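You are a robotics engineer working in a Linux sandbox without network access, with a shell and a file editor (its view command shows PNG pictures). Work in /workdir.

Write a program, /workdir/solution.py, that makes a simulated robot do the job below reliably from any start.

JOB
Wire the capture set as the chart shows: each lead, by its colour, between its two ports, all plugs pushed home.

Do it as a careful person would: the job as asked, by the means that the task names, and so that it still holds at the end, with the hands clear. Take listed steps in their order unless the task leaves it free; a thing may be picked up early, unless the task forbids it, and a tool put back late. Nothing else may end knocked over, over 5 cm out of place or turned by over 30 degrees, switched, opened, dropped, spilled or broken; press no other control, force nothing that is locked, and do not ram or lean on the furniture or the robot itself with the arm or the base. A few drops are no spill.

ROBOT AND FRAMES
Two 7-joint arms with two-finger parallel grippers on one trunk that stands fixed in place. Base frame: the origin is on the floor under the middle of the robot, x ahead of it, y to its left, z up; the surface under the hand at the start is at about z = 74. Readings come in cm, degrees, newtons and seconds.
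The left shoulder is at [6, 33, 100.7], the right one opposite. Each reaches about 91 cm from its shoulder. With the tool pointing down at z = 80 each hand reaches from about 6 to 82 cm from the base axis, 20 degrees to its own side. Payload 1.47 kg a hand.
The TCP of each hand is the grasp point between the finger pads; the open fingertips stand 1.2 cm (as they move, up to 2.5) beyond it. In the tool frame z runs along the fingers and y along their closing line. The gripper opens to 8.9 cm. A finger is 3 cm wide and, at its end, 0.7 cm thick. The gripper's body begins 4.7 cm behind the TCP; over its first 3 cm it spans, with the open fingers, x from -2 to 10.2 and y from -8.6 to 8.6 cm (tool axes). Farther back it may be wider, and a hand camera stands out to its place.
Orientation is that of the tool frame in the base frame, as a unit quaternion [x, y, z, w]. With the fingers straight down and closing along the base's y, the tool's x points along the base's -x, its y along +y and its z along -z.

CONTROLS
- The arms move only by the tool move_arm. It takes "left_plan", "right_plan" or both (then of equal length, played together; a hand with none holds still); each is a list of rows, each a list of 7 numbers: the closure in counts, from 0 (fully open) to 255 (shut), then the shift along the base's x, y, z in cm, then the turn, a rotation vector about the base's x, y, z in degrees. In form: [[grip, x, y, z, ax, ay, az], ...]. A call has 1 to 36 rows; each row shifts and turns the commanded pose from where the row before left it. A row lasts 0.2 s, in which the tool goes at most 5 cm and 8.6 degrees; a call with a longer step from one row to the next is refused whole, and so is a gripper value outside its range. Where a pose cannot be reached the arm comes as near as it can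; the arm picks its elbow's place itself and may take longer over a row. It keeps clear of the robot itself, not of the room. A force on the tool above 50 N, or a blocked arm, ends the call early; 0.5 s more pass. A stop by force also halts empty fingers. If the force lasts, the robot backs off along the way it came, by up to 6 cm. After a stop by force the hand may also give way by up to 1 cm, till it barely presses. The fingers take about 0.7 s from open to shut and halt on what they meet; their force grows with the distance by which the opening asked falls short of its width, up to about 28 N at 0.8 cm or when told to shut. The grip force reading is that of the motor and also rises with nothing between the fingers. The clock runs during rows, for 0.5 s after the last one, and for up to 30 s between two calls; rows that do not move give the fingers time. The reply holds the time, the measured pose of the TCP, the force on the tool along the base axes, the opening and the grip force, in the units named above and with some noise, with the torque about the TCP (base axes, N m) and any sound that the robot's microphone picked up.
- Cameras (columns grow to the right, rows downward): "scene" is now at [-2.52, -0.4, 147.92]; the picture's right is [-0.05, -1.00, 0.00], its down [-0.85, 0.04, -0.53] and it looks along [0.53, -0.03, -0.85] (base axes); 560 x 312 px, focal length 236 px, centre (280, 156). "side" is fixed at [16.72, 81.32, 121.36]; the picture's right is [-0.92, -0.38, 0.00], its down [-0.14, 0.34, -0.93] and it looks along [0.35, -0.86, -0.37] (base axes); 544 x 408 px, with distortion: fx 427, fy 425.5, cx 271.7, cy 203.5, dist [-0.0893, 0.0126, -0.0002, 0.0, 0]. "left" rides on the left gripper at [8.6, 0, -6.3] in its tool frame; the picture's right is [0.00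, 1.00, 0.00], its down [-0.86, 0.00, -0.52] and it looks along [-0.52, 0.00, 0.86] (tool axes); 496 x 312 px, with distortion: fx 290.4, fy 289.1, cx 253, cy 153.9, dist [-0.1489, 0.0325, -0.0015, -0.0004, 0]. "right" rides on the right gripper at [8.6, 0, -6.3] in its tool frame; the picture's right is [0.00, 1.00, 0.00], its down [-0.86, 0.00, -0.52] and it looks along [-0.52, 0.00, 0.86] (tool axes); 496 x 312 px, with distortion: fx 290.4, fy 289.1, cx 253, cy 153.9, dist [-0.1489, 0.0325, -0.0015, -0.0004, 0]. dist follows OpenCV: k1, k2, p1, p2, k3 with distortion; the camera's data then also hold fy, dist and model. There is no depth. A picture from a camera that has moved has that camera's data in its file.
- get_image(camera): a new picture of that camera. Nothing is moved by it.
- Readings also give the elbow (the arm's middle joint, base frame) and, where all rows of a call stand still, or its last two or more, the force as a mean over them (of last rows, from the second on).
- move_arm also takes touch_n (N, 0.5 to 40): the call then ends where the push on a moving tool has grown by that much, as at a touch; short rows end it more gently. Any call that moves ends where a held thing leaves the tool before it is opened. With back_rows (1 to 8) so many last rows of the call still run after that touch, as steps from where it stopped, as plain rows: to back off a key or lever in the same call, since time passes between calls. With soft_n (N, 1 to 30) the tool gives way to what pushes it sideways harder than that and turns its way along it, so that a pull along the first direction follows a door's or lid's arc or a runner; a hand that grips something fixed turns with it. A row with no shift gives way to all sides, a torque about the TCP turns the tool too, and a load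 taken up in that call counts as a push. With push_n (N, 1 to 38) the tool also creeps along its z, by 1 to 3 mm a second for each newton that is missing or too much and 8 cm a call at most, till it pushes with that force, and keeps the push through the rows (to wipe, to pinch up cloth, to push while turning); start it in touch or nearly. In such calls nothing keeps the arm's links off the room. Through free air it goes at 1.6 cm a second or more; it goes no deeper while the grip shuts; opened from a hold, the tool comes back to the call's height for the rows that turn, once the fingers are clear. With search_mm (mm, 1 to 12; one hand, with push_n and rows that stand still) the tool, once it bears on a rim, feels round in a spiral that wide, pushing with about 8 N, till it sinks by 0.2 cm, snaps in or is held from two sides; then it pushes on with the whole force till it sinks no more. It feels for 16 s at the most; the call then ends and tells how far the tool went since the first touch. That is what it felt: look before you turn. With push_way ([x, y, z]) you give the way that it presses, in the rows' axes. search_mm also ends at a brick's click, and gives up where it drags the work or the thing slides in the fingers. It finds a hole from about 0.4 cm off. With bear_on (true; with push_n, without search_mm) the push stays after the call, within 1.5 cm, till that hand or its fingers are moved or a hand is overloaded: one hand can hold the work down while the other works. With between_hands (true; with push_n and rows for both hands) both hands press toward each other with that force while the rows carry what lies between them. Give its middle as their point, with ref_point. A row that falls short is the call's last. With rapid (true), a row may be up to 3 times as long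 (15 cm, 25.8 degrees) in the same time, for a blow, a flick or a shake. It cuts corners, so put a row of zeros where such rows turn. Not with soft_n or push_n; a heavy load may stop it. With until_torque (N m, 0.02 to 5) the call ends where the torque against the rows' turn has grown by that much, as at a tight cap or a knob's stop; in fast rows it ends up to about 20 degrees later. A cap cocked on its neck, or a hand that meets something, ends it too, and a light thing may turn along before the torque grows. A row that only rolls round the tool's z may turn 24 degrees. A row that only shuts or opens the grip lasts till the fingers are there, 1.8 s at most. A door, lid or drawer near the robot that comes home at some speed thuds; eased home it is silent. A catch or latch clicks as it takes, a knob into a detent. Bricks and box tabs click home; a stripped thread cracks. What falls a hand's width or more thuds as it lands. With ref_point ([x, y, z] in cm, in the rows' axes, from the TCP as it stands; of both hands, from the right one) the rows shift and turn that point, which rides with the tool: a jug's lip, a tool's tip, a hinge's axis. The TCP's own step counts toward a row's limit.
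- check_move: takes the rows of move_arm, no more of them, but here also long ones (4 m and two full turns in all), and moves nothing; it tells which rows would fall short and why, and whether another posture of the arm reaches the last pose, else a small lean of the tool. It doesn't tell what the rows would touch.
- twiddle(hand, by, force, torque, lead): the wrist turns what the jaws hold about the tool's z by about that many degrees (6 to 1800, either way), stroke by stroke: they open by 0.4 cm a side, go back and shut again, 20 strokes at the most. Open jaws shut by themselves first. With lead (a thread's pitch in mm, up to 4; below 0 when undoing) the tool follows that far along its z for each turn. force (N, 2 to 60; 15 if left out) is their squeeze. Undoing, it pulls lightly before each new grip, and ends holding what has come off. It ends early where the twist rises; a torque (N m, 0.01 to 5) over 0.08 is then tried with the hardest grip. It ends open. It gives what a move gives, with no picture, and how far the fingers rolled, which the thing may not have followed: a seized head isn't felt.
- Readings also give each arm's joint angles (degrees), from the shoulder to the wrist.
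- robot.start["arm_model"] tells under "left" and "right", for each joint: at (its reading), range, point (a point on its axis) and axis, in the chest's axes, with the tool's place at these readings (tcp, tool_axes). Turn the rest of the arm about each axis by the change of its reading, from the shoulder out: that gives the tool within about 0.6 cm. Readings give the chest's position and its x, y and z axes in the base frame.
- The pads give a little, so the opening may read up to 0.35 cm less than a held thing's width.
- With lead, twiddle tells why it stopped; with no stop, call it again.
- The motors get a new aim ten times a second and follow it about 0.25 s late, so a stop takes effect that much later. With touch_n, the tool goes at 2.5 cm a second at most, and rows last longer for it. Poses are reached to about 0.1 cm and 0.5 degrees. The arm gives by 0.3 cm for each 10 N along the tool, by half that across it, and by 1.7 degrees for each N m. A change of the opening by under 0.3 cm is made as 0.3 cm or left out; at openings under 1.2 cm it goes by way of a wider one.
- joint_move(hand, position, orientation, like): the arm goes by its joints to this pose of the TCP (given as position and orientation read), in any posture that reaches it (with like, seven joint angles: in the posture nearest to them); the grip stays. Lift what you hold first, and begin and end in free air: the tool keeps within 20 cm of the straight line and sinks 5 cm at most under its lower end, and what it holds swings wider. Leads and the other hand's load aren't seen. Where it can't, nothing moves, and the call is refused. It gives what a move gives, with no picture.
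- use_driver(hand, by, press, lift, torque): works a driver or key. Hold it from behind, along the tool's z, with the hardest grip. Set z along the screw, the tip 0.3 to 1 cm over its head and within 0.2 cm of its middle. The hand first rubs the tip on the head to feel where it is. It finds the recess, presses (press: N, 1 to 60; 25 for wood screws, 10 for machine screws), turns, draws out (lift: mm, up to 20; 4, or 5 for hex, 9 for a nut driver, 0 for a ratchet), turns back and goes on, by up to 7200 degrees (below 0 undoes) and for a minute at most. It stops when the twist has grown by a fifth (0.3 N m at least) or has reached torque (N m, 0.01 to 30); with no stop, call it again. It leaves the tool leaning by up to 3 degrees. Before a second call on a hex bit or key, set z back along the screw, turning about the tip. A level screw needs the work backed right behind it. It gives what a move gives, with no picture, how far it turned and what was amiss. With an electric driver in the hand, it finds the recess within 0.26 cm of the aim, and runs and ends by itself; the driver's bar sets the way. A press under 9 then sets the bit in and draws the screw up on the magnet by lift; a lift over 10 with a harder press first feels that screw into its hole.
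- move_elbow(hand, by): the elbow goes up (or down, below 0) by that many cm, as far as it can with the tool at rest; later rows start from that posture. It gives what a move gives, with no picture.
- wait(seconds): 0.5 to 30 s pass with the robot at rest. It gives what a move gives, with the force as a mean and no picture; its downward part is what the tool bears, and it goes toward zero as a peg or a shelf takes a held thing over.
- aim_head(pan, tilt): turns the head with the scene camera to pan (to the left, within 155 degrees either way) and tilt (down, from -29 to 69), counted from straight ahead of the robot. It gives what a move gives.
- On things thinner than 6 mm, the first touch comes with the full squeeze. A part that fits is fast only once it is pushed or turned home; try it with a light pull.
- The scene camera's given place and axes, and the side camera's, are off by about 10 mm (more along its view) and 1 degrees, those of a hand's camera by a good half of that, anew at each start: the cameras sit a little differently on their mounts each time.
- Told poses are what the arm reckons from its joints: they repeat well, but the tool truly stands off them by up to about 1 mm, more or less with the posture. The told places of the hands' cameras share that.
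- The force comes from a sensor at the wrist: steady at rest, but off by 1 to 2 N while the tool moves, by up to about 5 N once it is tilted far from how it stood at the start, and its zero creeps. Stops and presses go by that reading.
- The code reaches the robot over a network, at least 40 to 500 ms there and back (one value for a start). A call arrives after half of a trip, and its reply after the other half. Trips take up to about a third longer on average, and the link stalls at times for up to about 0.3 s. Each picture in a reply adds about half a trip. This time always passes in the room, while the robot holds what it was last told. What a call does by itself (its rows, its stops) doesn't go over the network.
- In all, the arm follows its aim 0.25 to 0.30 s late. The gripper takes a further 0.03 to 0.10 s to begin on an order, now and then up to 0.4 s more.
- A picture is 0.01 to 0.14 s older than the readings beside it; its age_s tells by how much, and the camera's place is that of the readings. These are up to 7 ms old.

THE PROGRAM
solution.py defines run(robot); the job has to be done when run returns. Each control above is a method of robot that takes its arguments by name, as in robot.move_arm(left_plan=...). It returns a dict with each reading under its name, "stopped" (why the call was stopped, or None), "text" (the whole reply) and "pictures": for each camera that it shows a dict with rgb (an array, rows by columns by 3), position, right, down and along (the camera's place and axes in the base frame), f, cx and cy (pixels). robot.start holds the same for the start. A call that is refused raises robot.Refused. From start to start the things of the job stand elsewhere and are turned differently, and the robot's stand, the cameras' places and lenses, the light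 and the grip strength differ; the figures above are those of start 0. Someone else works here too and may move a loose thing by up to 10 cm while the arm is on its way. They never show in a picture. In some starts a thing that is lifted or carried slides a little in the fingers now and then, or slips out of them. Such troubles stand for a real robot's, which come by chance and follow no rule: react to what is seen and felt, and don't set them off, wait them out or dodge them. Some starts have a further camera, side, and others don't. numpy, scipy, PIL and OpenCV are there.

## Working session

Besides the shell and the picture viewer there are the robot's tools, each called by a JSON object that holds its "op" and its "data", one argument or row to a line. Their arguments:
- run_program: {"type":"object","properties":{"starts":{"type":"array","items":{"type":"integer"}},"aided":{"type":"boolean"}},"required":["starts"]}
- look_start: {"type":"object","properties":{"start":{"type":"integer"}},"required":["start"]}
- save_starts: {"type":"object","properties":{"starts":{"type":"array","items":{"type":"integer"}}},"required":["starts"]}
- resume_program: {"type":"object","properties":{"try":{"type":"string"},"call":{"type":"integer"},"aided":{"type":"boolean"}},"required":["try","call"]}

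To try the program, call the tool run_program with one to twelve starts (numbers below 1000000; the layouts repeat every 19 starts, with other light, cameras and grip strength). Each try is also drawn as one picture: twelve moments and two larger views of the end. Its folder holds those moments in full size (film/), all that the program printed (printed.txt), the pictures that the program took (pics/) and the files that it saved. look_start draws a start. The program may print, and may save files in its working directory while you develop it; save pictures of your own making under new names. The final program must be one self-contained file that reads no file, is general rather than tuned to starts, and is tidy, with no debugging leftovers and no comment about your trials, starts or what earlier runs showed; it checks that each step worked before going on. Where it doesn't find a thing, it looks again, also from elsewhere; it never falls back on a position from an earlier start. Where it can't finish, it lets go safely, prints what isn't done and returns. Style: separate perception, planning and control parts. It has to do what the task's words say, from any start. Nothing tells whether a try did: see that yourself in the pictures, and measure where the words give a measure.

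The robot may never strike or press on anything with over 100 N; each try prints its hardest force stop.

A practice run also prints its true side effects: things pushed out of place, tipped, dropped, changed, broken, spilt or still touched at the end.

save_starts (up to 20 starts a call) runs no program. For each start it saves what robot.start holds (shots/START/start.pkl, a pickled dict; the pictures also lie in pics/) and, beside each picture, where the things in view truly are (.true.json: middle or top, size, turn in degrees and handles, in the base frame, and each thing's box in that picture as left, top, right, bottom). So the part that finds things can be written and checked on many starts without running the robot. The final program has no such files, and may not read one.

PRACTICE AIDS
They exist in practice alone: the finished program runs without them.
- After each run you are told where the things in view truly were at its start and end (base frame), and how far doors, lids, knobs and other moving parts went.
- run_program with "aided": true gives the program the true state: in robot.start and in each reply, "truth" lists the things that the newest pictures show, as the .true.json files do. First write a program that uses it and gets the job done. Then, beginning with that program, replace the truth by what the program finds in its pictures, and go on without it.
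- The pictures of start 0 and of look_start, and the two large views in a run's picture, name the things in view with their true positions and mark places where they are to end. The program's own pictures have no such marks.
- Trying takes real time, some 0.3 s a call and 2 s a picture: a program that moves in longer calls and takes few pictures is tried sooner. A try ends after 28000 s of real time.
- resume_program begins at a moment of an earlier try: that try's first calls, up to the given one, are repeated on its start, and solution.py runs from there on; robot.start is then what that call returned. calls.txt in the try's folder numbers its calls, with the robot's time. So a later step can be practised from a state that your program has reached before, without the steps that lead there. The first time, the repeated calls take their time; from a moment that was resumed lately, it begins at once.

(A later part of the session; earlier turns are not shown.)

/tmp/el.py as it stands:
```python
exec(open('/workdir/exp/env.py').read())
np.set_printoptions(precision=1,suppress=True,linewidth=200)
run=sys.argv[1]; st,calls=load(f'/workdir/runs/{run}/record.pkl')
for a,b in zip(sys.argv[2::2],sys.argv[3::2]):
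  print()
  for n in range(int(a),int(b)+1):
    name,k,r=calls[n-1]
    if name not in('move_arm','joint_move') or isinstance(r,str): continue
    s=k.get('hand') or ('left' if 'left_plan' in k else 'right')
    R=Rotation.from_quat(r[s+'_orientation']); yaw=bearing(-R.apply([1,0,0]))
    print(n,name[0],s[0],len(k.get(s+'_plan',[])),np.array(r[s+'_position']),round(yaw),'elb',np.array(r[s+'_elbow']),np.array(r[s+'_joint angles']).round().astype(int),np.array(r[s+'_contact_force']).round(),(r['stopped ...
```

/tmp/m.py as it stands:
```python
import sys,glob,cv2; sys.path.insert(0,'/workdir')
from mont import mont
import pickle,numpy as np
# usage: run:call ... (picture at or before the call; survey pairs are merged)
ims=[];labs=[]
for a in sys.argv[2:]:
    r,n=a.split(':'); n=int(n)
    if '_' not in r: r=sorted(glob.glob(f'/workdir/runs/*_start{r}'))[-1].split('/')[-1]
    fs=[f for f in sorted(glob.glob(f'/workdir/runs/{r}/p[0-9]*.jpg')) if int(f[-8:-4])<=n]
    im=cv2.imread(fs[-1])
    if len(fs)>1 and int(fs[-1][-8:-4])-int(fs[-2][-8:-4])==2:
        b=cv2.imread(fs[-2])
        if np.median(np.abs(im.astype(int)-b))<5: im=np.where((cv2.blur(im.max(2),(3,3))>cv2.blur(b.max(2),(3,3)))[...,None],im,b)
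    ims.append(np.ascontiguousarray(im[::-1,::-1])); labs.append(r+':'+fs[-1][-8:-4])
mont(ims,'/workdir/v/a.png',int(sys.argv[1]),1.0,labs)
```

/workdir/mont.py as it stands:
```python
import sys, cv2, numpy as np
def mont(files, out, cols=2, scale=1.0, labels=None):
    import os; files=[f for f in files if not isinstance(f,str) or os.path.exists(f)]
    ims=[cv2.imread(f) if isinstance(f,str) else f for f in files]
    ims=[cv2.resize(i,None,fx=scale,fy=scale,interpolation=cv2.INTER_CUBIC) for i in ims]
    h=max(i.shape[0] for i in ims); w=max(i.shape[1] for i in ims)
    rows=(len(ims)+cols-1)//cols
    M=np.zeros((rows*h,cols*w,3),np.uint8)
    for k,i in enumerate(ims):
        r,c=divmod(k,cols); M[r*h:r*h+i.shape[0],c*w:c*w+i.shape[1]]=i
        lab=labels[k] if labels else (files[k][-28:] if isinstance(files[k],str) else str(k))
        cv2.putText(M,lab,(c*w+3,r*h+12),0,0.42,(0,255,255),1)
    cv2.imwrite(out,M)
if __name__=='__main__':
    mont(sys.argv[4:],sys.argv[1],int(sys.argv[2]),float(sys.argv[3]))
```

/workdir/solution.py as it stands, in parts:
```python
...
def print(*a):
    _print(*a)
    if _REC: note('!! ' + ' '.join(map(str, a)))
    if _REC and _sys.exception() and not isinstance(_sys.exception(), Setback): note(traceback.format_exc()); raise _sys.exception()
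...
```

```bash
cd /workdir && for s in 2099 2103; do grep -n -B9 -A5 '!! Setback' runs/045_start$s/notes.txt | cut -c1-170; echo; done; echo 2091; grep -E 'PLUG|seat|short|INSPECT|snap' runs/045_start2091/notes.txt | cut -c1-120; for s in 2146 2165; do echo $s; grep -A16 INSPECT runs/045_start$s/notes.txt | tail -4; done
```

```text
154- 395  713.5 felt [0.2  0.07 0.04] [-0.06  0.    0.06]
155- 398  716.8 seat -0.20 -0.01 0.33 0.03
156- 398  716.8 short right 0.01
157- 404  722.7 survey b:[[44, 12, -6], [44, 20, -6]]
158- 404  722.7 4.95 23 B
159- 404  722.7 == PLUG blue [44.3 20.4] -6 -> 23.6
160- 411  733.7 stereo -13 0.00
161- 411  733.7 fit left [43.75 19.83 74.56] -12.83 0.01 [-0.55 -0.57  0.  ]
162- 414  746.1 gap 2.15 -0.04
163: 418  751.2 !! Setback: the left hand did not get where it was sent: stopped in row 5 (left hand): the force on the tool changed by as much as was asked; the commande
164- 426  760.2 survey b:[[44, 12, -6], [44, 20, -6]]
165- 426  760.2 5.68 18 b@27,17,0 B
166- 426  760.2 == MOVE b@27,17,0
167- 429  769.1 pinch left [26.39 17.97 74.26] 273.97 2.20 0.00 -0.29
168- 433  778.1 down [ 0.02 -0.05  0.05]

174- 432  816.9    step [ 0.04 -0.89 79.33] [-12.   0.  -1.] True
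175- 433  818.2    eased [-1.  1. -1.]
176- 433  818.2 felt [ 0.01 -0.02 -0.07] [ 0.06  0.   -0.08]
177- 436  821.7 seat -0.04 0.03 0.43 0.03
178- 436  821.7 short right -0.05
179- 442  828.1 survey y:[[44, -10, -6], [55, -1, 0]]
180- 442  828.1 == PLUG yellow [ 43.9 -10. ] -6 -> -14.3
181- 448  835.7 stereo -13 0.00
182- 448  835.7 fit right [43.8  -9.76 74.49] 0.58 0.04 [-0.1   0.24  0.  ]
183: 451  842.1 !! Setback: the fingers met something beside the plug.
184- 458  853.6 survey y:[[44, -11, -42], [55, -1, 0]]
185- 458  853.6 == PLUG yellow [ 43.6 -11.4] -42 -> -14.3
186- 464  863.9 stereo -13 0.00
187- 464  863.9 fit right [ 43.59 -11.44  74.49] -38.30 0.01 [-0.01 -0.04  0.  ]
188- 467  871.5 gap 2.13 -0.01

2091
 146  334.5 == PLUG orange [46.  17.6] 12 -> 28.4
 167  379.9 HEARD snap
 171  385.5 seat 0.20 0.04 0.00 0.01
 171  385.5 short left 0.20
 177  393.9 == PLUG orange [45.47  9.27] -54 -> 17.5
 197  434.0 HEARD snap
 201  439.6 seat 0.11 -0.04 0.32 0.01
 201  439.6 short left -0.04
 228  504.9 == PLUG yellow [45.2  3.4] 0 -> 9.1
 249  546.4 HEARD snap
 253  552.0 seat 0.06 -0.00 0.11 0.03
 253  552.0 short left -0.06
 259  564.2 == PLUG yellow [44.6 -5. ] -42 -> -4.3
 280  608.0 HEARD snap
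 284  613.6 seat 0.10 -0.01 -0.02 0.05
 284  613.6 short left -0.01
 311  673.5 == PLUG blue [44.8 12.4] 0 -> 23.6
 331  713.5 HEARD snap
 335  719.3 seat 0.12 0.03 0.63 0.00
 335  719.3 short left 0.03
 341  727.9 == PLUG blue [44.7  3.3] -42 -> 13.3
 362  767.6 HEARD snap
 366  773.2 seat 0.04 -0.02 -0.05 0.02
 366  773.2 short left -0.07
 436  939.4 == PLUG green [44.3  1. ] -6 -> 4.9
 459  985.7 HEARD snap
 463  991.3 seat -0.10 -0.01 0.44 0.01
 463  991.3 short right -0.10
 469 1003.0 == PLUG green [44.2 -8. ] -36 -> -14.5
 491 1046.2 HEARD snap
 495 1051.8 seat -0.08 -0.01 0.33 0.00
 495 1051.8 short right 0.00
 495 1051.8 == INSPECT
 501 1063.9 seat 0.21 0.04 -0.05 0.01
 501 1063.9 short left 0.03
 506 1071.9 seat 0.16 0.01 0.65 0.00
 506 1071.9 short left -0.01
 509 1075.7 seat 0.14 -0.08 -0.22 0.02
 509 1075.7 short left 0.00
 514 1082.6 seat 0.09 -0.05 0.19 0.01
 514 1082.6 short left 0.02
 518 1087.7 seat 0.10 0.03 -0.20 0.03
 518 1087.7 short left 0.00
 521 1091.5 seat 0.16 -0.02 0.35 0.01
 521 1091.5 short left 0.02
 526 1098.9 seat 0.12 0.03 -0.33 0.10
 526 1098.9 short left -0.01
 531 1106.5 seat 0.10 0.01 0.22 0.00
 531 1106.5 short left -0.05
2146
 541 1118.7 seat -0.01 -0.02 -0.20 0.19
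 541 1118.7 short left -0.05
 546 1125.5 seat 0.00 -0.02 -0.52 0.00
 546 1125.5 short left -0.07
2165
 565 1005.9 seat 0.05 0.00 -0.20 0.18
 565 1005.9 short left -0.02
 570 1011.2 seat 0.07 -0.06 -0.50 0.00
 570 1011.2 short left -0.02
```

```bash
cd /workdir && python3 /tmp/m.py 2 045_start2099:411 045_start2099:426 045_start2103:448 045_start2103:464 045_start2146:546 045_start2165:570; python3 /tmp/el.py 045_start2103 449 453 | cut -c1-200;  python3 /tmp/el.py 045_start2099 412 419 | cut -c1-200
```

```text
449 m r 12 [43.1 -9.8 78.7] 0 elb [ 14.9 -27.3 128.5] [  33   11    0  139   -7   26 -142] [ 0.  0. -0.] 
450 m r 8 [43.1 -9.7 77.7] 1 elb [ 15.5 -26.9 128.2] [  32   12    0  140   -6   24 -143] [0. 1. 1.] stopped in row 6 (right hand): the force
451 m r 1 [43.  -9.7 77.7] 1 elb [ 15.5 -27.  128.3] [  32   12    0  140   -6   24 -143] [0. 1. 0.] 
452 m r 1 [43.1 -9.7 77.7] 1 elb [ 15.5 -27.  128.3] [  32   12    0  140   -6   24 -143] [0. 1. 0.] 
453 m r 8 [43.  -9.7 92.9] 1 elb [  7.4 -31.9 130.4] [  31   -7    2  132   -3   50 -146] [ 0.  0. -1.] 

412 m l 13 [43.  20.  78.8] -13 elb [ 12.6  30.8 129.6] [  15    3    4  149   -2   23 -171] [-0. -0.  0.] 
413 m l 9 [43.1 19.9 76.7] -13 elb [ 14.5  30.3 129.1] [  15    7    4  150   -3   18 -171] [-0. -0.  0.] 
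414 m l 2 [43.1 20.  76.7] -13 elb [ 14.5  30.3 129.1] [  15    7    4  150   -3   18 -171] [-1. -0.  0.] 
415 m l 5 [42.5 20.1 77.3] -13 elb [ 13.5  30.6 129.4] [  15    5    4  151   -3   18 -171] [ 2. -1.  1.] stopped in row 5 (left hand): the force 
416 m l 4 [42.5 20.1 77.3] -13 elb [ 13.5  30.6 129.4] [  15    5    4  151   -3   18 -171] [ 2. -1.  1.] 
417 m l 2 [43.  20.  77.1] -13 elb [ 14.1  30.5 129.2] [  14    6    5  150   -2   19 -172] [-2. -2.  0.] 
418 m l 2 [43. 20. 77.] -13 elb [ 14.3  30.4 129.2] [  15    7    4  150   -3   18 -171] [-2. -3.  1.] stopped in row 2 (left hand): the force 
419 m l 1 [43.1 20.  77. ] -13 elb [ 14.3  30.4 129.2] [  15    7    4  150   -3   18 -171] [-2. -1.  0.] 
```

View /workdir/v/a.png

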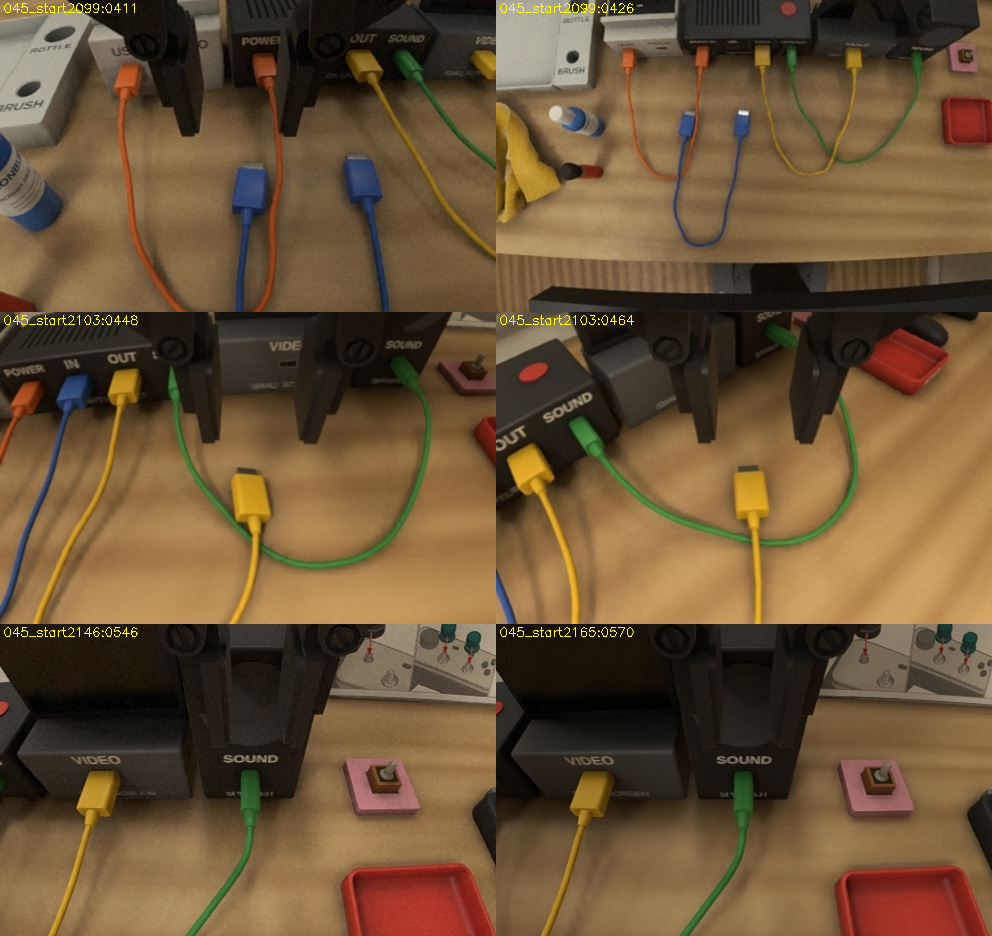

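```bash
cd /workdir && ./build.sh final && python3 exp/lint.py; grep -nE 'DEBUG|shim|open\(|pickle|start [0-9]|trial [0-9]|TODO' solution.py; awk 'length>120' solution.py | wc -l; python3 -c "import solution; print(solution.run)"; rm -rf __pycache__; cat src/c_ports.py; grep -n '#' solution.py | grep -v '# ====' 
```

```text
2153 lines
unused local awkwardness pinch
unused local courses bench
unused local courses lead
unused local courses from_clutter
unused local way_back lead
undefined set()
0
<function run at 0x7fb65012c180>
# ======================================================================================
# Perception: the ports and the chart
# ======================================================================================


@dataclass(eq=False)
class Port:
    """A port on a device's front, and whether a plug has been put in it."""
    place: np.ndarray
    is_round: bool
    filled: bool = False


def face_grid(x, ys, zs):
    y, z = np.meshgrid(ys, zs)
    return np.dstack([np.full_like(y, x), y, z])


def find_face(views, table, candidates):
    """The x of the devices' fronts: the upright plane on which neighbouring views agree best."""
    details = [ndimage.gaussian_filter(v.level, 0.8) - ndimage.gaussian_filter(v.level, 3) for v in views]
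    heights = table + np.arange(0.5, 5.5, 0.08)

    def agreement(x):
        total = 0.0
        for (a, first), (b, second) in itertools.pairwise(zip(views, details)):
            grid = face_grid(x, (a.origin[1] + b.origin[1]) / 2 + np.arange(-9, 9, 0.08), heights)
            p, q = (np.diff(view.sample(image, grid), axis=1) for view, image in ((a, first), (b, second)))
            total += (p * q).sum() / np.sqrt((p * p).sum() * (q * q).sum() + 1e-9)
        return total

    rough = max(candidates, key=agreement)
    return float(max(rough + np.arange(-0.2, 0.21, 0.04), key=agreement))


def port_likeness(face, scale, half_width, is_round):
    """For each point of a picture of the fronts: the share of its surroundings that is explained by
    a dark hole with a light rim."""
    z, y = np.mgrid[-0.75:0.751:1 / scale, -half_width - 0.7:half_width + 0.701:1 / scale]
    y -= y.mean()
    outside = np.hypot(y, z) - half_width if is_round else np.maximum(np.abs(y) - half_width, np.abs(z) - 0.27)
    hole, rim = (ndimage.gaussian_filter(mask.astype(float), 0.08 * scale)
                 for mask in (outside < 0, abs(outside - 0.06) < 0.06))
    basis = np.linalg.qr(np.stack([p.ravel() for p in (np.ones_like(y), y, z, rim - hole, rim + hole)], 1))[0]
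    parts = [cv2.filter2D(face, -1, column.reshape(y.shape)) for column in basis.T]
    spread = cv2.filter2D(face * face, -1, np.ones_like(y)) - sum(part ** 2 for part in parts[:3])
    right_way = parts[3] * np.sign(basis[:, 3] @ (rim - hole).ravel()) > 0
    return right_way * (parts[3] ** 2 + parts[4] ** 2) / (spread + 1e-4 * y.size)


def find_ports(views, face_x, table, count):
    """The row of ports on the devices' fronts, from left to right; None unless that many show."""
    scale = 20
    stands = [view.origin[1] for view in views]
    ys = np.arange(max(stands) + 14, min(stands) - 14, -1 / scale)
    zs = table + np.arange(0.5, 6.0, 1 / scale)
    grid = face_grid(face_x, ys, zs)
    weights = [view.sees(grid) * np.exp(-((ys - view.origin[1]) / 7) ** 2) + 1e-9 for view in views]
    face = sum(w * view.sample(view.level, grid) for w, view in zip(weights, views)) / sum(weights)
    face = ndimage.gaussian_filter(face, 0.05 * scale)

    shapes = [(0.2, True), (0.66, False), (0.76, False)]
    likeness = np.array([port_likeness(face, scale, *shape) for shape in shapes])
    best = likeness.max(0)
    peaks = np.argwhere((best == ndimage.maximum_filter(best, (scale, 2 * scale))) & (best > 0.3))
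    rows = [sorted((tuple(p) for p in peaks if abs(p[0] - row) <= 0.2 * scale), key=lambda p: -best[p])[:count]
            for row in peaks[:, 0]]
    row = max(rows, key=lambda found: sum(best[p] for p in found), default=[])
    if len(row) < count:
        return None
    height = np.mean([zs[p[0]] for p in row])
    return [Port(np.array([face_x, ys[p[1]], height]), shapes[likeness[:, p[0], p[1]].argmax()][1])
            for p in sorted(row, key=lambda p: p[1])]


CHART_HUES = {"blue": (205, 270), "green": (110, 180), "orange": (0, 56), "yellow": (60, 100)}


def bracket_ends(line):
    """The upper ends of the two legs of a bracket, as pixels; None if it is no bracket."""
    v, u = np.nonzero(line)
    upper = v <= v.min() + 0.5 * np.ptp(v)
    columns = np.unique(u[upper])
    if len(columns) < 2 or np.diff(columns).max() < 8:
        return None
    left = u <= columns[np.diff(columns).argmax()]
    tops = [leg & (v <= v[leg].min() + 3) for leg in (upper & left, upper & ~left)]
    return [(u[top].mean(), v[top].mean()) for top in tops]


def read_chart(picture):
    """For each colour, the numbers of its two ports, counted from the left; None if unreadable.
    The chart draws each lead as a bracket that hangs from its two ports."""
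    rgb = np.ascontiguousarray(picture["rgb"] if picture["down"][2] < 0 else picture["rgb"][::-1, ::-1])
    tint = cv2.GaussianBlur(chroma(rgb), (0, 0), 0.8) - chroma(cv2.medianBlur(rgb, 25))
    strength = np.linalg.norm(tint, axis=2) * (cv2.medianBlur(rgb.max(2), 25) > 0.5 * np.median(rgb.max(2)))
    hue = np.degrees(np.arctan2(tint[..., 1], tint[..., 0])) % 360

    ends, region = [], np.ones(hue.shape, bool)
    for colour, (low, high) in CHART_HUES.items():
        own = strength * (region & (hue > low) & (hue < high))
        line = own > 0.5 * np.sort(own, axis=None)[-100]
        labels = ndimage.label(ndimage.binary_dilation(line, iterations=5))[0]
        line &= labels == np.bincount(labels[line], minlength=1).argmax()
        pair = bracket_ends(line) if line.any() else None
        if pair is None:
            return None
        ends += [(*end, colour) for end in pair]
        rows = np.flatnonzero(line.any(1))
        if colour == "blue":
            region[:max(rows[0] - 25, 0)] = region[rows[-1] + 20:] = False
    ends.sort()
    u, v = np.array([end[:2] for end in ends]).T
    if np.diff(u).min() < 5 or np.abs(np.polyval(np.polyfit(u, v, 1), u) - v).max() > 7:
        return None
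    return {colour: [k for k, end in enumerate(ends) if end[2] == colour] for colour in KINDS}


23:# What is known of the kit and of the robot
110:# Perception: cameras
239:LEAD_TINTS = {  # lowest and highest hue, faintest and full strength, all counted from the bench top's colour
274:# Perception: the ports and the chart
392:# Perception: the bench and the leads on it
789:# Planning: postures
932:# Planning: grasps
1058:# Planning: moving a lead
1232:# Planning: the order of work
1427:# Control: the arms
1684:# Control: looking
1820:# Control: moving a lead
1867:# Control: plugging in
2023:# Control: the job
2127:            except Exception as trouble:  # a refused call or a senseless picture is a setback like any other
```

```bash
cd /workdir && cp solution.py solution_046.py && md5sum solution.py
```

```text
ebdf5966acd2abd1aa5404756324f704  solution.py
```

{"op": "run_program", "data": {
  "starts": [304000,304002,304004,304005,304007,304008,304010,304011,304012,304014,304016,304018]
}}

```text
start 304000: the program ran to its end; ended at 756 s after 448 calls; force stops 0; side effects: none; picture: runs/046_start304000/film.png
truly, at the start (base frame, cm): orange lead middle [36.4, 4.2, 74.3]; orange plug middle [47.9, 3.9, 74.5], turned -103.0 degrees; orange plug middle [46.8, -0.7, 74.5], turned -103.0 degrees; blue lead middle [32.0, -12.0, 74.3]; blue plug middle [43.1, -8.8, 74.6], turned -86.0 degrees; blue plug middle [43.4, -13.6, 74.6], turned -86.0 degrees; yellow lead middle [33.7, 20.9, 74.3]; yellow plug middle [45.0, 23.2, 74.6], turned -90.0 degrees; yellow plug middle [45.0, 18.5, 74.6], turned -90.0 degrees; green lead middle [43.9, 14.5, 74.5]; green plug middle [52.0, 21.9, 74.6], turned -103.0 degrees; green plug middle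 [51.0, 17.2, 74.6], turned -101.0 degrees; small spray bottle middle [44.0, 34.5, 79.3], turned -90.0 degrees; lens brush middle [37.0, 34.0, 78.4], turned -90.0 degrees; caddy middle [59.5, 47.2, 75.4], turned -90.0 degrees; duster middle [36.4, 49.3, 76.1], its own corners [[28.3, 54.2, 74.3], [35.2, 48.6, 74.1], [32.3, 44.5, 76.2], [44.2, 60.3, 74.1]], 28% lying open
truly, at the end (base frame, cm): orange lead middle [43.0, 23.3, 75.8]; orange plug middle [53.9, 28.4, 77.2], turned -90.0 degrees; orange plug middle [53.9, 17.5, 77.2], turned -90.0 degrees; blue lead middle [42.9, 18.6, 75.7]; blue plug middle [53.9, 23.6, 77.2], turned -90.0 degrees; blue plug middle [54.0, 13.3, 77.2], turned -90.0 degrees; yellow lead middle [43.1, 2.5, 75.6]; yellow plug middle [53.9, 9.1, 77.2], turned -90.0 degrees; yellow plug middle [53.9, -4.3, 77.2], turned -90.0 degrees; green lead middle [48.5, -8.4, 75.8]; green plug middle [54.2, -14.5, 77.2], turned -90.0 degrees; green plug middle [54.2, 4.9, 77.2], turned -90.0 degrees
Done: all plugs were seen home in their ports.

start 304002: the program ran to its end; ended at 754 s after 451 calls; force stops 0; side effects: none; picture: runs/046_start304002/film.png
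truly, at the start (base frame, cm): orange lead middle [26.6, -4.3, 74.3]; orange plug middle [37.8, -6.9, 74.5], turned -115.0 degrees; orange plug middle [35.7, -11.2, 74.5], turned -115.0 degrees; blue lead middle [30.4, -26.8, 74.3]; blue plug middle [39.3, -19.5, 74.6], turned -62.0 degrees; blue plug middle [41.5, -23.7, 74.6], turned -62.0 degrees; yellow lead middle [28.7, 12.7, 74.3]; yellow plug middle [38.4, 19.0, 74.6], turned -69.0 degrees; yellow plug middle [40.1, 14.5, 74.6], turned -69.0 degrees; green lead middle [35.0, -6.5, 74.4]; green plug middle [46.5, -8.7, 74.6], turned -112.0 degrees; green plug middle [44.7, -13.2, 74.6], turned -112.0 degrees; small spray bottle middle [39.0, 24.5, 79.3], turned -90.0 degrees; lens brush middle [32.0, 24.0, 78.4], turned -90.0 degrees; red scrap tray middle [40.0, -34.5, 75.0], turned -90.0 degrees; worn stick module middle [51.0, -35.0, 76.0], turned -90.0 degrees
truly, at the end (base frame, cm): orange lead middle [38.0, 13.1, 75.8]; orange plug middle [48.9, 18.4, 77.2], turned -90.0 degrees; orange plug middle [48.9, 7.5, 77.2], turned -90.0 degrees; blue lead middle [37.9, 8.6, 75.6]; blue plug middle [48.9, 13.6, 77.2], turned -90.0 degrees; blue plug middle [48.9, 3.3, 77.2], turned -90.0 degrees; yellow lead middle [38.1, -7.6, 75.7]; yellow plug middle [48.9, -0.9, 77.2], turned -90.0 degrees; yellow plug middle [48.9, -14.3, 77.2], turned -90.0 degrees; green lead middle [38.9, -14.8, 75.6]; green plug middle [49.2, -5.1, 77.2], turned -89.0 degrees; green plug middle [49.2, -24.5, 77.2], turned -90.0 degrees
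Done: all plugs were seen home in their ports.

start 304004: the program ran to its end; ended at 988 s after 566 calls; force stops 0; side effects: none; picture: runs/046_start304004/film.png
truly, at the start (base frame, cm): orange lead middle [32.5, 10.8, 74.3]; orange plug middle [43.5, 7.4, 74.5], turned -119.0 degrees; orange plug middle [41.2, 3.2, 74.5], turned -119.0 degrees; blue lead middle [36.3, -2.5, 74.3]; blue plug middle [47.1, 1.6, 74.6], turned -82.0 degrees; blue plug middle [47.8, -3.2, 74.6], turned -82.0 degrees; yellow lead middle [24.2, 26.0, 74.3]; yellow plug middle [35.8, 26.6, 74.6], turned -99.0 degrees; yellow plug middle [35.0, 21.9, 74.6], turned -99.0 degrees; green lead middle [35.7, 18.4, 74.6]; green plug middle [47.0, 21.3, 74.6], turned -87.0 degrees; green plug middle [47.2, 16.6, 74.6], turned -87.0 degrees; small spray bottle middle [39.0, 39.5, 79.3], turned -90.0 degrees; lens brush middle [32.0, 39.0, 78.4], turned -90.0 degrees; worn stick module middle [51.0, -20.0, 76.0], turned -90.0 degrees; red scrap tray middle [40.0, -19.5, 75.0], turned -90.0 degrees
truly, at the end (base frame, cm): orange lead middle [38.0, 27.9, 75.7]; orange plug middle [48.9, 33.4, 77.2], turned -90.0 degrees; orange plug middle [48.9, 22.5, 77.2], turned -91.0 degrees; blue lead middle [37.9, 23.6, 75.9]; blue plug middle [48.9, 28.6, 77.2], turned -90.0 degrees; blue plug middle [48.9, 18.3, 77.3], turned -90.0 degrees; yellow lead middle [38.7, 9.6, 75.9]; yellow plug middle [48.9, 14.1, 77.2], turned -90.0 degrees; yellow plug middle [48.9, 0.7, 77.2], turned -90.0 degrees; green lead middle [38.8, 0.3, 75.8]; green plug middle [49.2, 9.9, 77.2], turned -90.0 degrees; green plug middle [49.2, -9.5, 77.2], turned -90.0 degrees
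Done: all plugs were seen home in their ports.

start 304005: the program ran to its end; ended at 1108 s after 627 calls; force stops 0; side effects: none; picture: runs/046_start304005/film.png
truly, at the start (base frame, cm): orange lead middle [30.1, 0.5, 74.3]; orange plug middle [38.2, 8.7, 74.5], turned -57.0 degrees; orange plug middle [40.8, 4.6, 74.5], turned -57.0 degrees; blue lead middle [30.1, -8.4, 74.3]; blue plug middle [41.6, -6.6, 74.6], turned -91.0 degrees; blue plug middle [41.2, -11.2, 74.6], turned -97.0 degrees; yellow lead middle [31.0, 34.9, 74.3]; yellow plug middle [42.5, 33.8, 74.6], turned -107.0 degrees; yellow plug middle [41.1, 29.2, 74.6], turned -107.0 degrees; green lead middle [34.4, 16.4, 74.3]; green plug middle [43.9, 23.3, 74.6], turned -66.0 degrees; green plug middle [45.9, 19.0, 74.6], turned -66.0 degrees; small spray bottle middle [39.0, 39.5, 79.3], turned -90.0 degrees; lens brush middle [32.0, 39.0, 78.4], turned -90.0 degrees; duster middle [31.4, 54.3, 76.1], its own corners [[23.3, 59.2, 74.3], [30.2, 53.6, 74.1], [27.3, 49.5, 76.2], [39.2, 65.3, 74.1]], 28% lying open; caddy middle [54.5, 52.2, 75.4], turned -90.0 degrees
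truly, at the end (base frame, cm): orange lead middle [38.0, 28.2, 75.9]; orange plug middle [49.0, 33.4, 77.2], turned -90.0 degrees; orange plug middle [49.0, 22.5, 77.2], turned -90.0 degrees; blue lead middle [38.0, 23.5, 75.6]; blue plug middle [48.9, 28.6, 77.2], turned -90.0 degrees; blue plug middle [48.9, 18.3, 77.2], turned -90.0 degrees; yellow lead middle [38.1, 7.8, 75.6]; yellow plug middle [48.9, 14.1, 77.2], turned -90.0 degrees; yellow plug middle [48.9, 0.7, 77.1], turned -90.0 degrees; green lead middle [38.9, 0.1, 75.6]; green plug middle [49.2, 9.9, 77.2], turned -90.0 degrees; green plug middle [49.2, -9.5, 77.2], turned -90.0 degrees
Setback: another lead lies on the yellow plug.
Setback: the fingers met something beside the plug.
Done: all plugs were seen home in their ports.

start 304007: the program ran to its end; ended at 954 s after 550 calls; force stops 0; side effects: none; picture: runs/046_start304007/film.png
truly, at the start (base frame, cm): orange lead middle [43.9, 3.7, 74.3]; orange plug middle [54.5, 8.4, 74.5], turned -78.0 degrees; orange plug middle [55.4, 3.7, 74.5], turned -78.0 degrees; blue lead middle [42.5, -6.6, 74.3]; blue plug middle [53.8, -4.5, 74.6], turned -92.0 degrees; blue plug middle [53.7, -9.3, 74.6], turned -92.0 degrees; yellow lead middle [33.3, 18.7, 74.3]; yellow plug middle [44.3, 22.2, 74.6], turned -85.0 degrees; yellow plug middle [44.7, 17.4, 74.6], turned -85.0 degrees; green lead middle [43.0, 20.2, 74.8]; green plug middle [54.1, 23.3, 74.6], turned -86.0 degrees; green plug middle [54.5, 18.5, 74.6], turned -86.0 degrees; red scrap tray middle [50.0, -19.5, 75.0], turned -90.0 degrees; worn stick module middle [61.0, -20.0, 76.0], turned -90.0 degrees; pink parts holder middle [61.0, -20.0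, 74.5], turned -90.0 degrees; lens brush middle [42.0, 39.0, 78.4], turned -90.0 degrees
truly, at the end (base frame, cm): orange lead middle [48.0, 28.1, 75.7]; orange plug middle [59.0, 33.4, 77.2], turned -90.0 degrees; orange plug middle [58.9, 22.5, 77.2], turned -90.0 degrees; blue lead middle [47.9, 23.6, 75.7]; blue plug middle [58.9, 28.6, 77.2], turned -90.0 degrees; blue plug middle [58.9, 18.3, 77.2], turned -90.0 degrees; yellow lead middle [48.1, 7.4, 75.6]; yellow plug middle [58.9, 14.1, 77.2], turned -90.0 degrees; yellow plug middle [58.9, 0.7, 77.2], turned -90.0 degrees; green lead middle [48.8, 0.2, 76.3]; green plug middle [59.2, 9.9, 77.2], turned -90.0 degrees; green plug middle [59.2, -9.5, 77.2], turned -90.0 degrees
Done: all plugs were seen home in their ports.

start 304008: the program ran to its end; ended at 1211 s after 632 calls; force stops 0; side effects: none; picture: runs/046_start304008/film.png
truly, at the start (base frame, cm): orange lead middle [35.4, -1.8, 74.4]; orange plug middle [46.1, -6.1, 74.5], turned -124.0 degrees; orange plug middle [43.4, -10.1, 74.5], turned -125.0 degrees; blue lead middle [26.1, -12.9, 74.3]; blue plug middle [37.5, -14.8, 74.6], turned -111.0 degrees; blue plug middle [35.7, -19.2, 74.6], turned -111.0 degrees; yellow lead middle [32.2, 13.0, 74.5]; yellow plug middle [43.2, 17.3, 74.6], turned -79.0 degrees; yellow plug middle [43.5, 12.5, 74.6], turned -79.0 degrees; green lead middle [28.7, 6.3, 74.4]; green plug middle [40.2, 5.3, 74.6], turned -109.0 degrees; green plug middle [39.4, 0.5, 74.6], turned -103.0 degrees; small spray bottle middle [39.0, 24.5, 79.3], turned -90.0 degrees; lens brush middle [32.0, 24.0, 78.4], turned -90.0 degrees; red scrap tray middle [40.0, -34.5, 75.0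], turned -90.0 degrees; worn stick module middle [51.0, -35.0, 76.0], turned -90.0 degrees
truly, at the end (base frame, cm): orange lead middle [38.0, 12.8, 75.8]; orange plug middle [48.9, 18.4, 77.2], turned -90.0 degrees; orange plug middle [48.9, 7.5, 77.2], turned -90.0 degrees; blue lead middle [37.9, 8.4, 75.7]; blue plug middle [48.9, 13.6, 77.2], turned -90.0 degrees; blue plug middle [48.9, 3.3, 77.2], turned -90.0 degrees; yellow lead middle [38.1, -7.4, 75.6]; yellow plug middle [48.9, -0.9, 77.2], turned -90.0 degrees; yellow plug middle [48.9, -14.2, 77.2], turned -91.0 degrees; green lead middle [38.9, -14.8, 75.8]; green plug middle [49.2, -5.1, 77.2], turned -90.0 degrees; green plug middle [49.2, -24.5, 77.2], turned -90.0 degrees
Done: all plugs were seen home in their ports.

start 304010: the program ran to its end; ended at 803 s after 474 calls; force stops 0; side effects: none; picture: runs/046_start304010/film.png
truly, at the start (base frame, cm): orange lead middle [24.1, -1.2, 74.3]; orange plug middle [35.1, 2.2, 74.5], turned -85.0 degrees; orange plug middle [35.5, -2.6, 74.5], turned -85.0 degrees; blue lead middle [27.3, -24.3, 74.3]; blue plug middle [36.8, -17.8, 74.6], turned -68.0 degrees; blue plug middle [38.6, -22.2, 74.6], turned -67.0 degrees; yellow lead middle [32.9, 19.9, 74.3]; yellow plug middle [44.6, 18.5, 74.6], turned -114.0 degrees; yellow plug middle [42.6, 14.1, 74.6], turned -114.0 degrees; green lead middle [36.0, -0.4, 74.5]; green plug middle [47.7, -0.9, 74.6], turned -106.0 degrees; green plug middle [46.4, -5.5, 74.6], turned -106.0 degrees; small spray bottle middle [39.0, 24.5, 79.3], turned -90.0 degrees; lens brush middle [32.0, 24.0, 78.4], turned -90.0 degrees; caddy middle [54.5, 37.2, 75.4], turned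 -90.0 degrees; duster middle [31.4, 39.3, 76.1], its own corners [[23.3, 44.2, 74.3], [30.2, 38.6, 74.1], [27.3, 34.5, 76.2], [39.2, 50.3, 74.1]], 28% lying open
truly, at the end (base frame, cm): orange lead middle [37.9, 13.0, 75.8]; orange plug middle [48.9, 18.4, 77.2], turned -90.0 degrees; orange plug middle [48.9, 7.5, 77.2], turned -90.0 degrees; blue lead middle [37.9, 8.7, 75.7]; blue plug middle [48.9, 13.6, 77.2], turned -90.0 degrees; blue plug middle [48.9, 3.3, 77.2], turned -90.0 degrees; yellow lead middle [38.1, -7.9, 75.6]; yellow plug middle [48.9, -0.9, 77.2], turned -90.0 degrees; yellow plug middle [48.9, -14.3, 77.2], turned -90.0 degrees; green lead middle [38.8, -14.9, 75.6]; green plug middle [49.2, -5.1, 77.2], turned -90.0 degrees; green plug middle [49.2, -24.5, 77.2], turned -90.0 degrees
Done: all plugs were seen home in their ports.

start 304011: the program ran to its end; ended at 679 s after 412 calls; force stops 0; side effects: none; picture: runs/046_start304011/film.png
truly, at the start (base frame, cm): orange lead middle [37.5, -7.5, 74.3]; orange plug middle [48.8, -9.6, 74.5], turned -113.0 degrees; orange plug middle [46.9, -14.0, 74.5], turned -113.0 degrees; blue lead middle [43.1, -28.2, 74.3]; blue plug middle [54.6, -27.1, 74.6], turned -96.0 degrees; blue plug middle [54.0, -31.8, 74.6], turned -96.0 degrees; yellow lead middle [34.6, 3.2, 74.3]; yellow plug middle [45.2, 7.8, 74.6], turned -79.0 degrees; yellow plug middle [46.1, 3.1, 74.6], turned -79.0 degrees; green lead middle [51.0, -9.8, 74.7]; green plug middle [55.1, -12.8, 74.6], turned -82.0 degrees; green plug middle [55.8, -17.6, 74.6], turned -82.0 degrees; lens brush middle [42.0, 19.0, 78.4], turned -90.0 degrees; small spray bottle middle [49.0, 19.5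, 79.3], turned -90.0 degrees; red scrap tray middle [50.0, -39.5, 75.0], turned -90.0 degrees; duster middle [41.4, 34.3, 76.1], its own corners [[33.3, 39.2, 74.3], [40.1, 33.7, 74.1], [37.3, 29.5, 76.2], [49.2, 45.3, 74.1]], 28% lying open
truly, at the end (base frame, cm): orange lead middle [47.9, 8.0, 75.8]; orange plug middle [58.9, 13.4, 77.2], turned -90.0 degrees; orange plug middle [58.9, 2.5, 77.2], turned -90.0 degrees; blue lead middle [47.9, 3.5, 75.6]; blue plug middle [58.9, 8.6, 77.2], turned -90.0 degrees; blue plug middle [59.0, -1.7, 77.2], turned -90.0 degrees; yellow lead middle [48.1, -12.5, 75.7]; yellow plug middle [59.0, -5.9, 77.2], turned -90.0 degrees; yellow plug middle [59.0, -19.3, 77.2], turned -90.0 degrees; green lead middle [54.3, -16.6, 76.2]; green plug middle [59.2, -10.1, 77.2], turned -90.0 degrees; green plug middle [59.2, -29.5, 77.2], turned -90.0 degrees
Done: all plugs were seen home in their ports.

start 304012: the program ran to its end; ended at 1217 s after 606 calls; force stops 0; side effects: none; picture: runs/046_start304012/film.png
truly, at the start (base frame, cm): orange lead middle [34.1, -1.6, 74.4]; orange plug middle [43.0, 4.1, 74.5], turned -77.0 degrees; orange plug middle [46.2, 0.6, 74.5], turned -74.0 degrees; blue lead middle [33.5, -6.9, 74.4]; blue plug middle [44.7, -10.2, 74.6], turned -122.0 degrees; blue plug middle [42.2, -14.4, 74.6], turned -117.0 degrees; yellow lead middle [33.3, 17.3, 74.3]; yellow plug middle [43.7, 22.7, 74.6], turned -71.0 degrees; yellow plug middle [44.5, 18.5, 74.6], turned -74.0 degrees; green lead middle [32.6, 11.7, 74.4]; green plug middle [44.2, 11.2, 74.6], turned -102.0 degrees; green plug middle [43.7, 8.3, 74.6], turned -97.0 degrees; small spray bottle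 middle [39.0, 34.5, 79.3], turned -90.0 degrees; lens brush middle [32.0, 34.0, 78.4], turned -90.0 degrees; red scrap tray middle [40.0, -24.5, 75.0], turned -90.0 degrees; worn stick module middle [51.0, -25.0, 76.0], turned -90.0 degrees
truly, at the end (base frame, cm): orange lead middle [38.0, 23.3, 75.8]; orange plug middle [49.0, 28.4, 77.2], turned -90.0 degrees; orange plug middle [48.9, 17.5, 77.2], turned -90.0 degrees; blue lead middle [37.9, 18.6, 75.6]; blue plug middle [48.9, 23.6, 77.2], turned -90.0 degrees; blue plug middle [48.9, 13.3, 77.2], turned -90.0 degrees; yellow lead middle [38.1, 2.5, 75.6]; yellow plug middle [48.9, 9.1, 77.2], turned -90.0 degrees; yellow plug middle [48.9, -4.3, 77.2], turned -91.0 degrees; green lead middle [38.8, -4.9, 75.9]; green plug middle [49.2, 4.9, 77.2], turned -90.0 degrees; green plug middle [49.2, -14.5, 77.2], turned -90.0 degrees
Setback: the fingers did not get the cable alone.
Done: all plugs were seen home in their ports.

start 304014: the program ran to its end; ended at 893 s after 522 calls; force stops 0; side effects: none; picture: runs/046_start304014/film.png
truly, at the start (base frame, cm): orange lead middle [31.2, -7.7, 74.4]; orange plug middle [42.7, -3.6, 74.5], turned -84.0 degrees; orange plug middle [41.9, -8.7, 74.6], turned -76.0 degrees; blue lead middle [32.3, -11.0, 74.3]; blue plug middle [43.4, -14.3, 74.6], turned -117.0 degrees; blue plug middle [40.9, -18.7, 74.6], turned -122.0 degrees; yellow lead middle [30.7, 13.2, 74.3]; yellow plug middle [39.3, 20.9, 74.6], turned -60.0 degrees; yellow plug middle [41.7, 16.7, 74.6], turned -60.0 degrees; green lead middle [37.5, 11.7, 75.0]; green plug middle [47.8, 16.0, 74.6], turned -114.0 degrees; green plug middle [45.8, 11.7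, 74.6], turned -114.0 degrees; small spray bottle middle [39.0, 29.5, 79.3], turned -90.0 degrees; lens brush middle [32.0, 29.0, 78.4], turned -90.0 degrees; red scrap tray middle [40.0, -29.5, 75.0], turned -90.0 degrees; worn stick module middle [51.0, -30.0, 76.0], turned -90.0 degrees
truly, at the end (base frame, cm): orange lead middle [38.0, 18.0, 75.6]; orange plug middle [48.9, 23.4, 77.2], turned -90.0 degrees; orange plug middle [48.9, 12.5, 77.2], turned -90.0 degrees; blue lead middle [37.9, 13.5, 75.7]; blue plug middle [48.9, 18.6, 77.2], turned -90.0 degrees; blue plug middle [48.9, 8.3, 77.2], turned -90.0 degrees; yellow lead middle [38.1, -2.4, 75.6]; yellow plug middle [48.9, 4.1, 77.2], turned -90.0 degrees; yellow plug middle [48.9, -9.3, 77.2], turned -91.0 degrees; green lead middle [42.5, -10.5, 75.8]; green plug middle [49.2, -19.5, 77.2], turned -90.0 degrees; green plug middle [49.2, -0.1, 77.2], turned -90.0 degrees
Done: all plugs were seen home in their ports.

start 304016: the program ran to its end; ended at 935 s after 509 calls; force stops 0; side effects: none; picture: runs/046_start304016/film.png
truly, at the start (base frame, cm): orange lead middle [41.5, -3.5, 74.3]; orange plug middle [52.5, -0.1, 74.5], turned -85.0 degrees; orange plug middle [52.9, -4.9, 74.5], turned -85.0 degrees; blue lead middle [39.2, -13.8, 74.3]; blue plug middle [49.7, -9.0, 74.6], turned -78.0 degrees; blue plug middle [50.8, -13.7, 74.6], turned -78.0 degrees; yellow lead middle [41.7, 11.2, 74.8]; yellow plug middle [49.7, 19.3, 74.6], turned -58.0 degrees; yellow plug middle [52.3, 15.3, 74.6], turned -58.0 degrees; green lead middle [34.4, 12.9, 74.3]; green plug middle [45.9, 10.6, 74.6], turned -113.0 degrees; green plug middle [44.0, 6.2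, 74.6], turned -113.0 degrees; small spray bottle middle [44.0, 29.5, 79.3], turned -90.0 degrees; lens brush middle [37.0, 29.0, 78.4], turned -90.0 degrees; red scrap tray middle [45.0, -29.5, 75.0], turned -90.0 degrees; worn stick module middle [56.0, -30.0, 76.0], turned -90.0 degrees
truly, at the end (base frame, cm): orange lead middle [43.0, 18.1, 75.6]; orange plug middle [53.9, 23.4, 77.2], turned -90.0 degrees; orange plug middle [53.9, 12.5, 77.2], turned -90.0 degrees; blue lead middle [42.9, 13.6, 75.8]; blue plug middle [53.9, 18.6, 77.2], turned -90.0 degrees; blue plug middle [53.9, 8.3, 77.2], turned -90.0 degrees; yellow lead middle [43.2, -2.7, 76.0]; yellow plug middle [53.9, 4.1, 77.2], turned -90.0 degrees; yellow plug middle [53.9, -9.3, 77.2], turned -90.0 degrees; green lead middle [43.8, -9.7, 76.1]; green plug middle [54.2, -0.1, 77.2], turned -90.0 degrees; green plug middle [54.2, -19.5, 77.2], turned -90.0 degrees
Done: all plugs were seen home in their ports.

start 304018: the program ran to its end; ended at 1152 s after 542 calls; force stops 0; side effects: none; picture: runs/046_start304018/film.png
truly, at the start (base frame, cm): orange lead middle [45.1, 8.8, 74.8]; orange plug middle [55.8, 5.0, 74.5], turned -122.0 degrees; orange plug middle [53.3, 0.9, 74.5], turned -122.0 degrees; blue lead middle [34.8, -4.4, 74.3]; blue plug middle [46.4, -4.8, 74.6], turned -104.0 degrees; blue plug middle [45.2, -9.5, 74.6], turned -104.0 degrees; yellow lead middle [40.2, 16.0, 74.4]; yellow plug middle [48.9, 23.7, 74.6], turned -62.0 degrees; yellow plug middle [51.2, 19.6, 74.6], turned -62.0 degrees; green lead middle [39.2, 12.3, 74.4]; green plug middle [50.7, 13.5, 74.6], turned -95.0 degrees; green plug middle [50.8, 10.0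, 74.6], turned -90.0 degrees; lens brush middle [42.0, 34.0, 78.4], turned -90.0 degrees; small spray bottle middle [49.0, 34.5, 79.3], turned -90.0 degrees; red scrap tray middle [50.0, -24.5, 75.0], turned -90.0 degrees; duster middle [41.4, 49.3, 76.1], its own corners [[33.3, 54.2, 74.3], [40.1, 48.7, 74.1], [37.3, 44.5, 76.2], [49.2, 60.3, 74.1]], 28% lying open
truly, at the end (base frame, cm): orange lead middle [48.0, 23.1, 76.0]; orange plug middle [58.9, 28.4, 77.2], turned -89.0 degrees; orange plug middle [58.9, 17.5, 77.2], turned -90.0 degrees; blue lead middle [47.9, 18.6, 75.7]; blue plug middle [58.9, 23.6, 77.2], turned -90.0 degrees; blue plug middle [58.9, 13.3, 77.2], turned -90.0 degrees; yellow lead middle [48.1, 2.5, 75.8]; yellow plug middle [58.9, 9.1, 77.2], turned -90.0 degrees; yellow plug middle [58.9, -4.3, 77.2], turned -90.0 degrees; green lead middle [48.9, -4.6, 75.8]; green plug middle [59.2, 4.9, 77.2], turned -90.0 degrees; green plug middle [59.2, -14.5, 77.2], turned -18.0 degrees
Done: all plugs were seen home in their ports.
```

```bash
cd /workdir && ls runs/046_start304005 | head; head -c 600 runs/046_start304005/calls.txt; echo; grep -ihE 'thud|knock|crack|left the tool|slid|slip' runs/046_*/calls.txt runs/046_*/printed.txt | head; cat /tmp/o3.py; for r in runs/046_*; do echo $r $(ls $r/pics/*.png | wc -l); done
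```

```text
calls.txt
film
film.png
pics
printed.txt
solution.py
1 6.3 s joint_move
2 8.2 s joint_move
3 10.7 s joint_move
4 10.8 s get_image
5 13.3 s move_arm
6 13.3 s get_image
7 18.9 s joint_move
8 18.9 s get_image
9 20.6 s move_arm
10 20.7 s get_image
11 23.0 s move_arm
12 27.6 s joint_move
13 29.4 s move_arm
14 30.7 s move_arm
15 34.8 s move_arm
16 36.4 s move_arm
17 38.2 s move_arm
18 40.4 s joint_move
19 40.4 s get_image
20 43.8 s joint_move
21 45.5 s joint_move
22 45.6 s get_image
23 47.3 s move_arm
24 47.3 s get_image
25 49.5 s move_arm
26 52.1 s joint_move
27 53.4 s move_arm
28 53.5 s get_image
29 54.6 s move_arm
30 56.1 s joint_move
31 57.3 s mov
import sys,glob,cv2,json; sys.path.insert(0,'/workdir')
from mont import mont
import numpy as np
run,cols,scale,a,b=sys.argv[1],int(sys.argv[2]),float(sys.argv[3]),int(sys.argv[4]),int(sys.argv[5])
fs=[f for f in sorted(glob.glob(f'/workdir/runs/{run}/pics/*.png')) if '/000_' not in f]
ims=[];labs=[];last=None
for f in fs:
    n=int(f.split('/')[-1].split('_')[0])
    if not a<=n<=b: continue
    P=np.array(json.load(open(f[:-4]+'.json'))['position']); im=cv2.imread(f)[::-1,::-1]
    if last is not None and np.linalg.norm(P-last)<.4:
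        o=ims[-1]; ims[-1]=np.ascontiguousarray(np.where((cv2.blur(im.max(2),(3,3))>cv2.blur(o.max(2),(3,3)))[...,None],im,o))
    elif len(sys.argv)>6 and P[2]<110: continue
    else: ims.append(np.ascontiguousarray(im)); labs.append(f.split('/')[-1][:-4])
    last=P
mont(ims,'/workdir/v/a.png',cols,scale,labs)
runs/046_start304000 84
runs/046_start304002 84
runs/046_start304004 102
runs/046_start304005 115
runs/046_start304007 99
runs/046_start304008 180
runs/046_start304010 87
runs/046_start304011 78
runs/046_start304012 110
runs/046_start304014 94
runs/046_start304016 93
runs/046_start304018 99
```

View /workdir/runs/046_start304018/film.png

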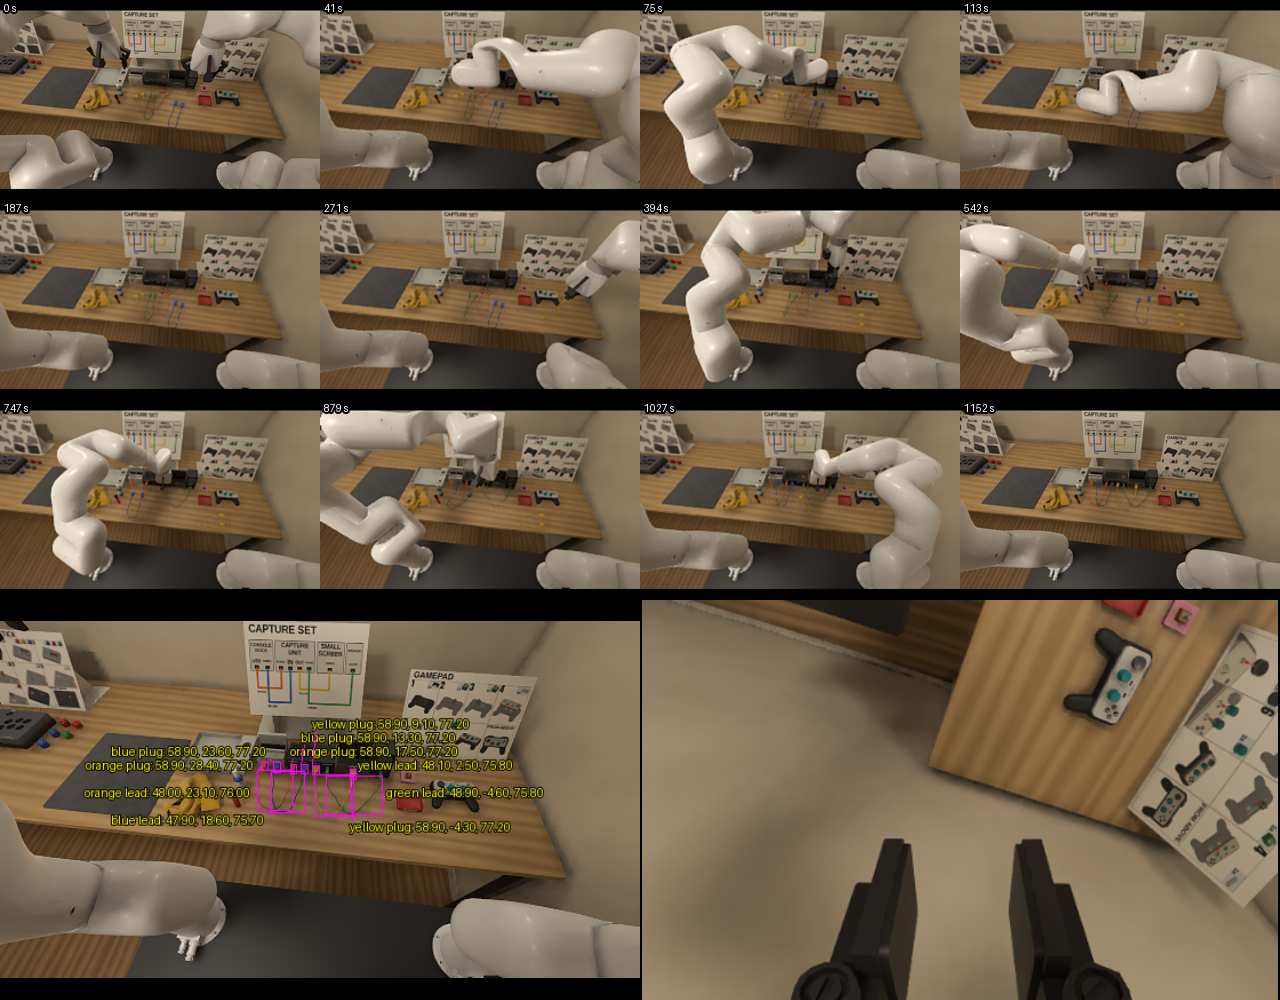

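```bash
cd /workdir && python3 /tmp/o3.py 046_start304008 7 0.42 0 200 high
```

```text
(no output)
```

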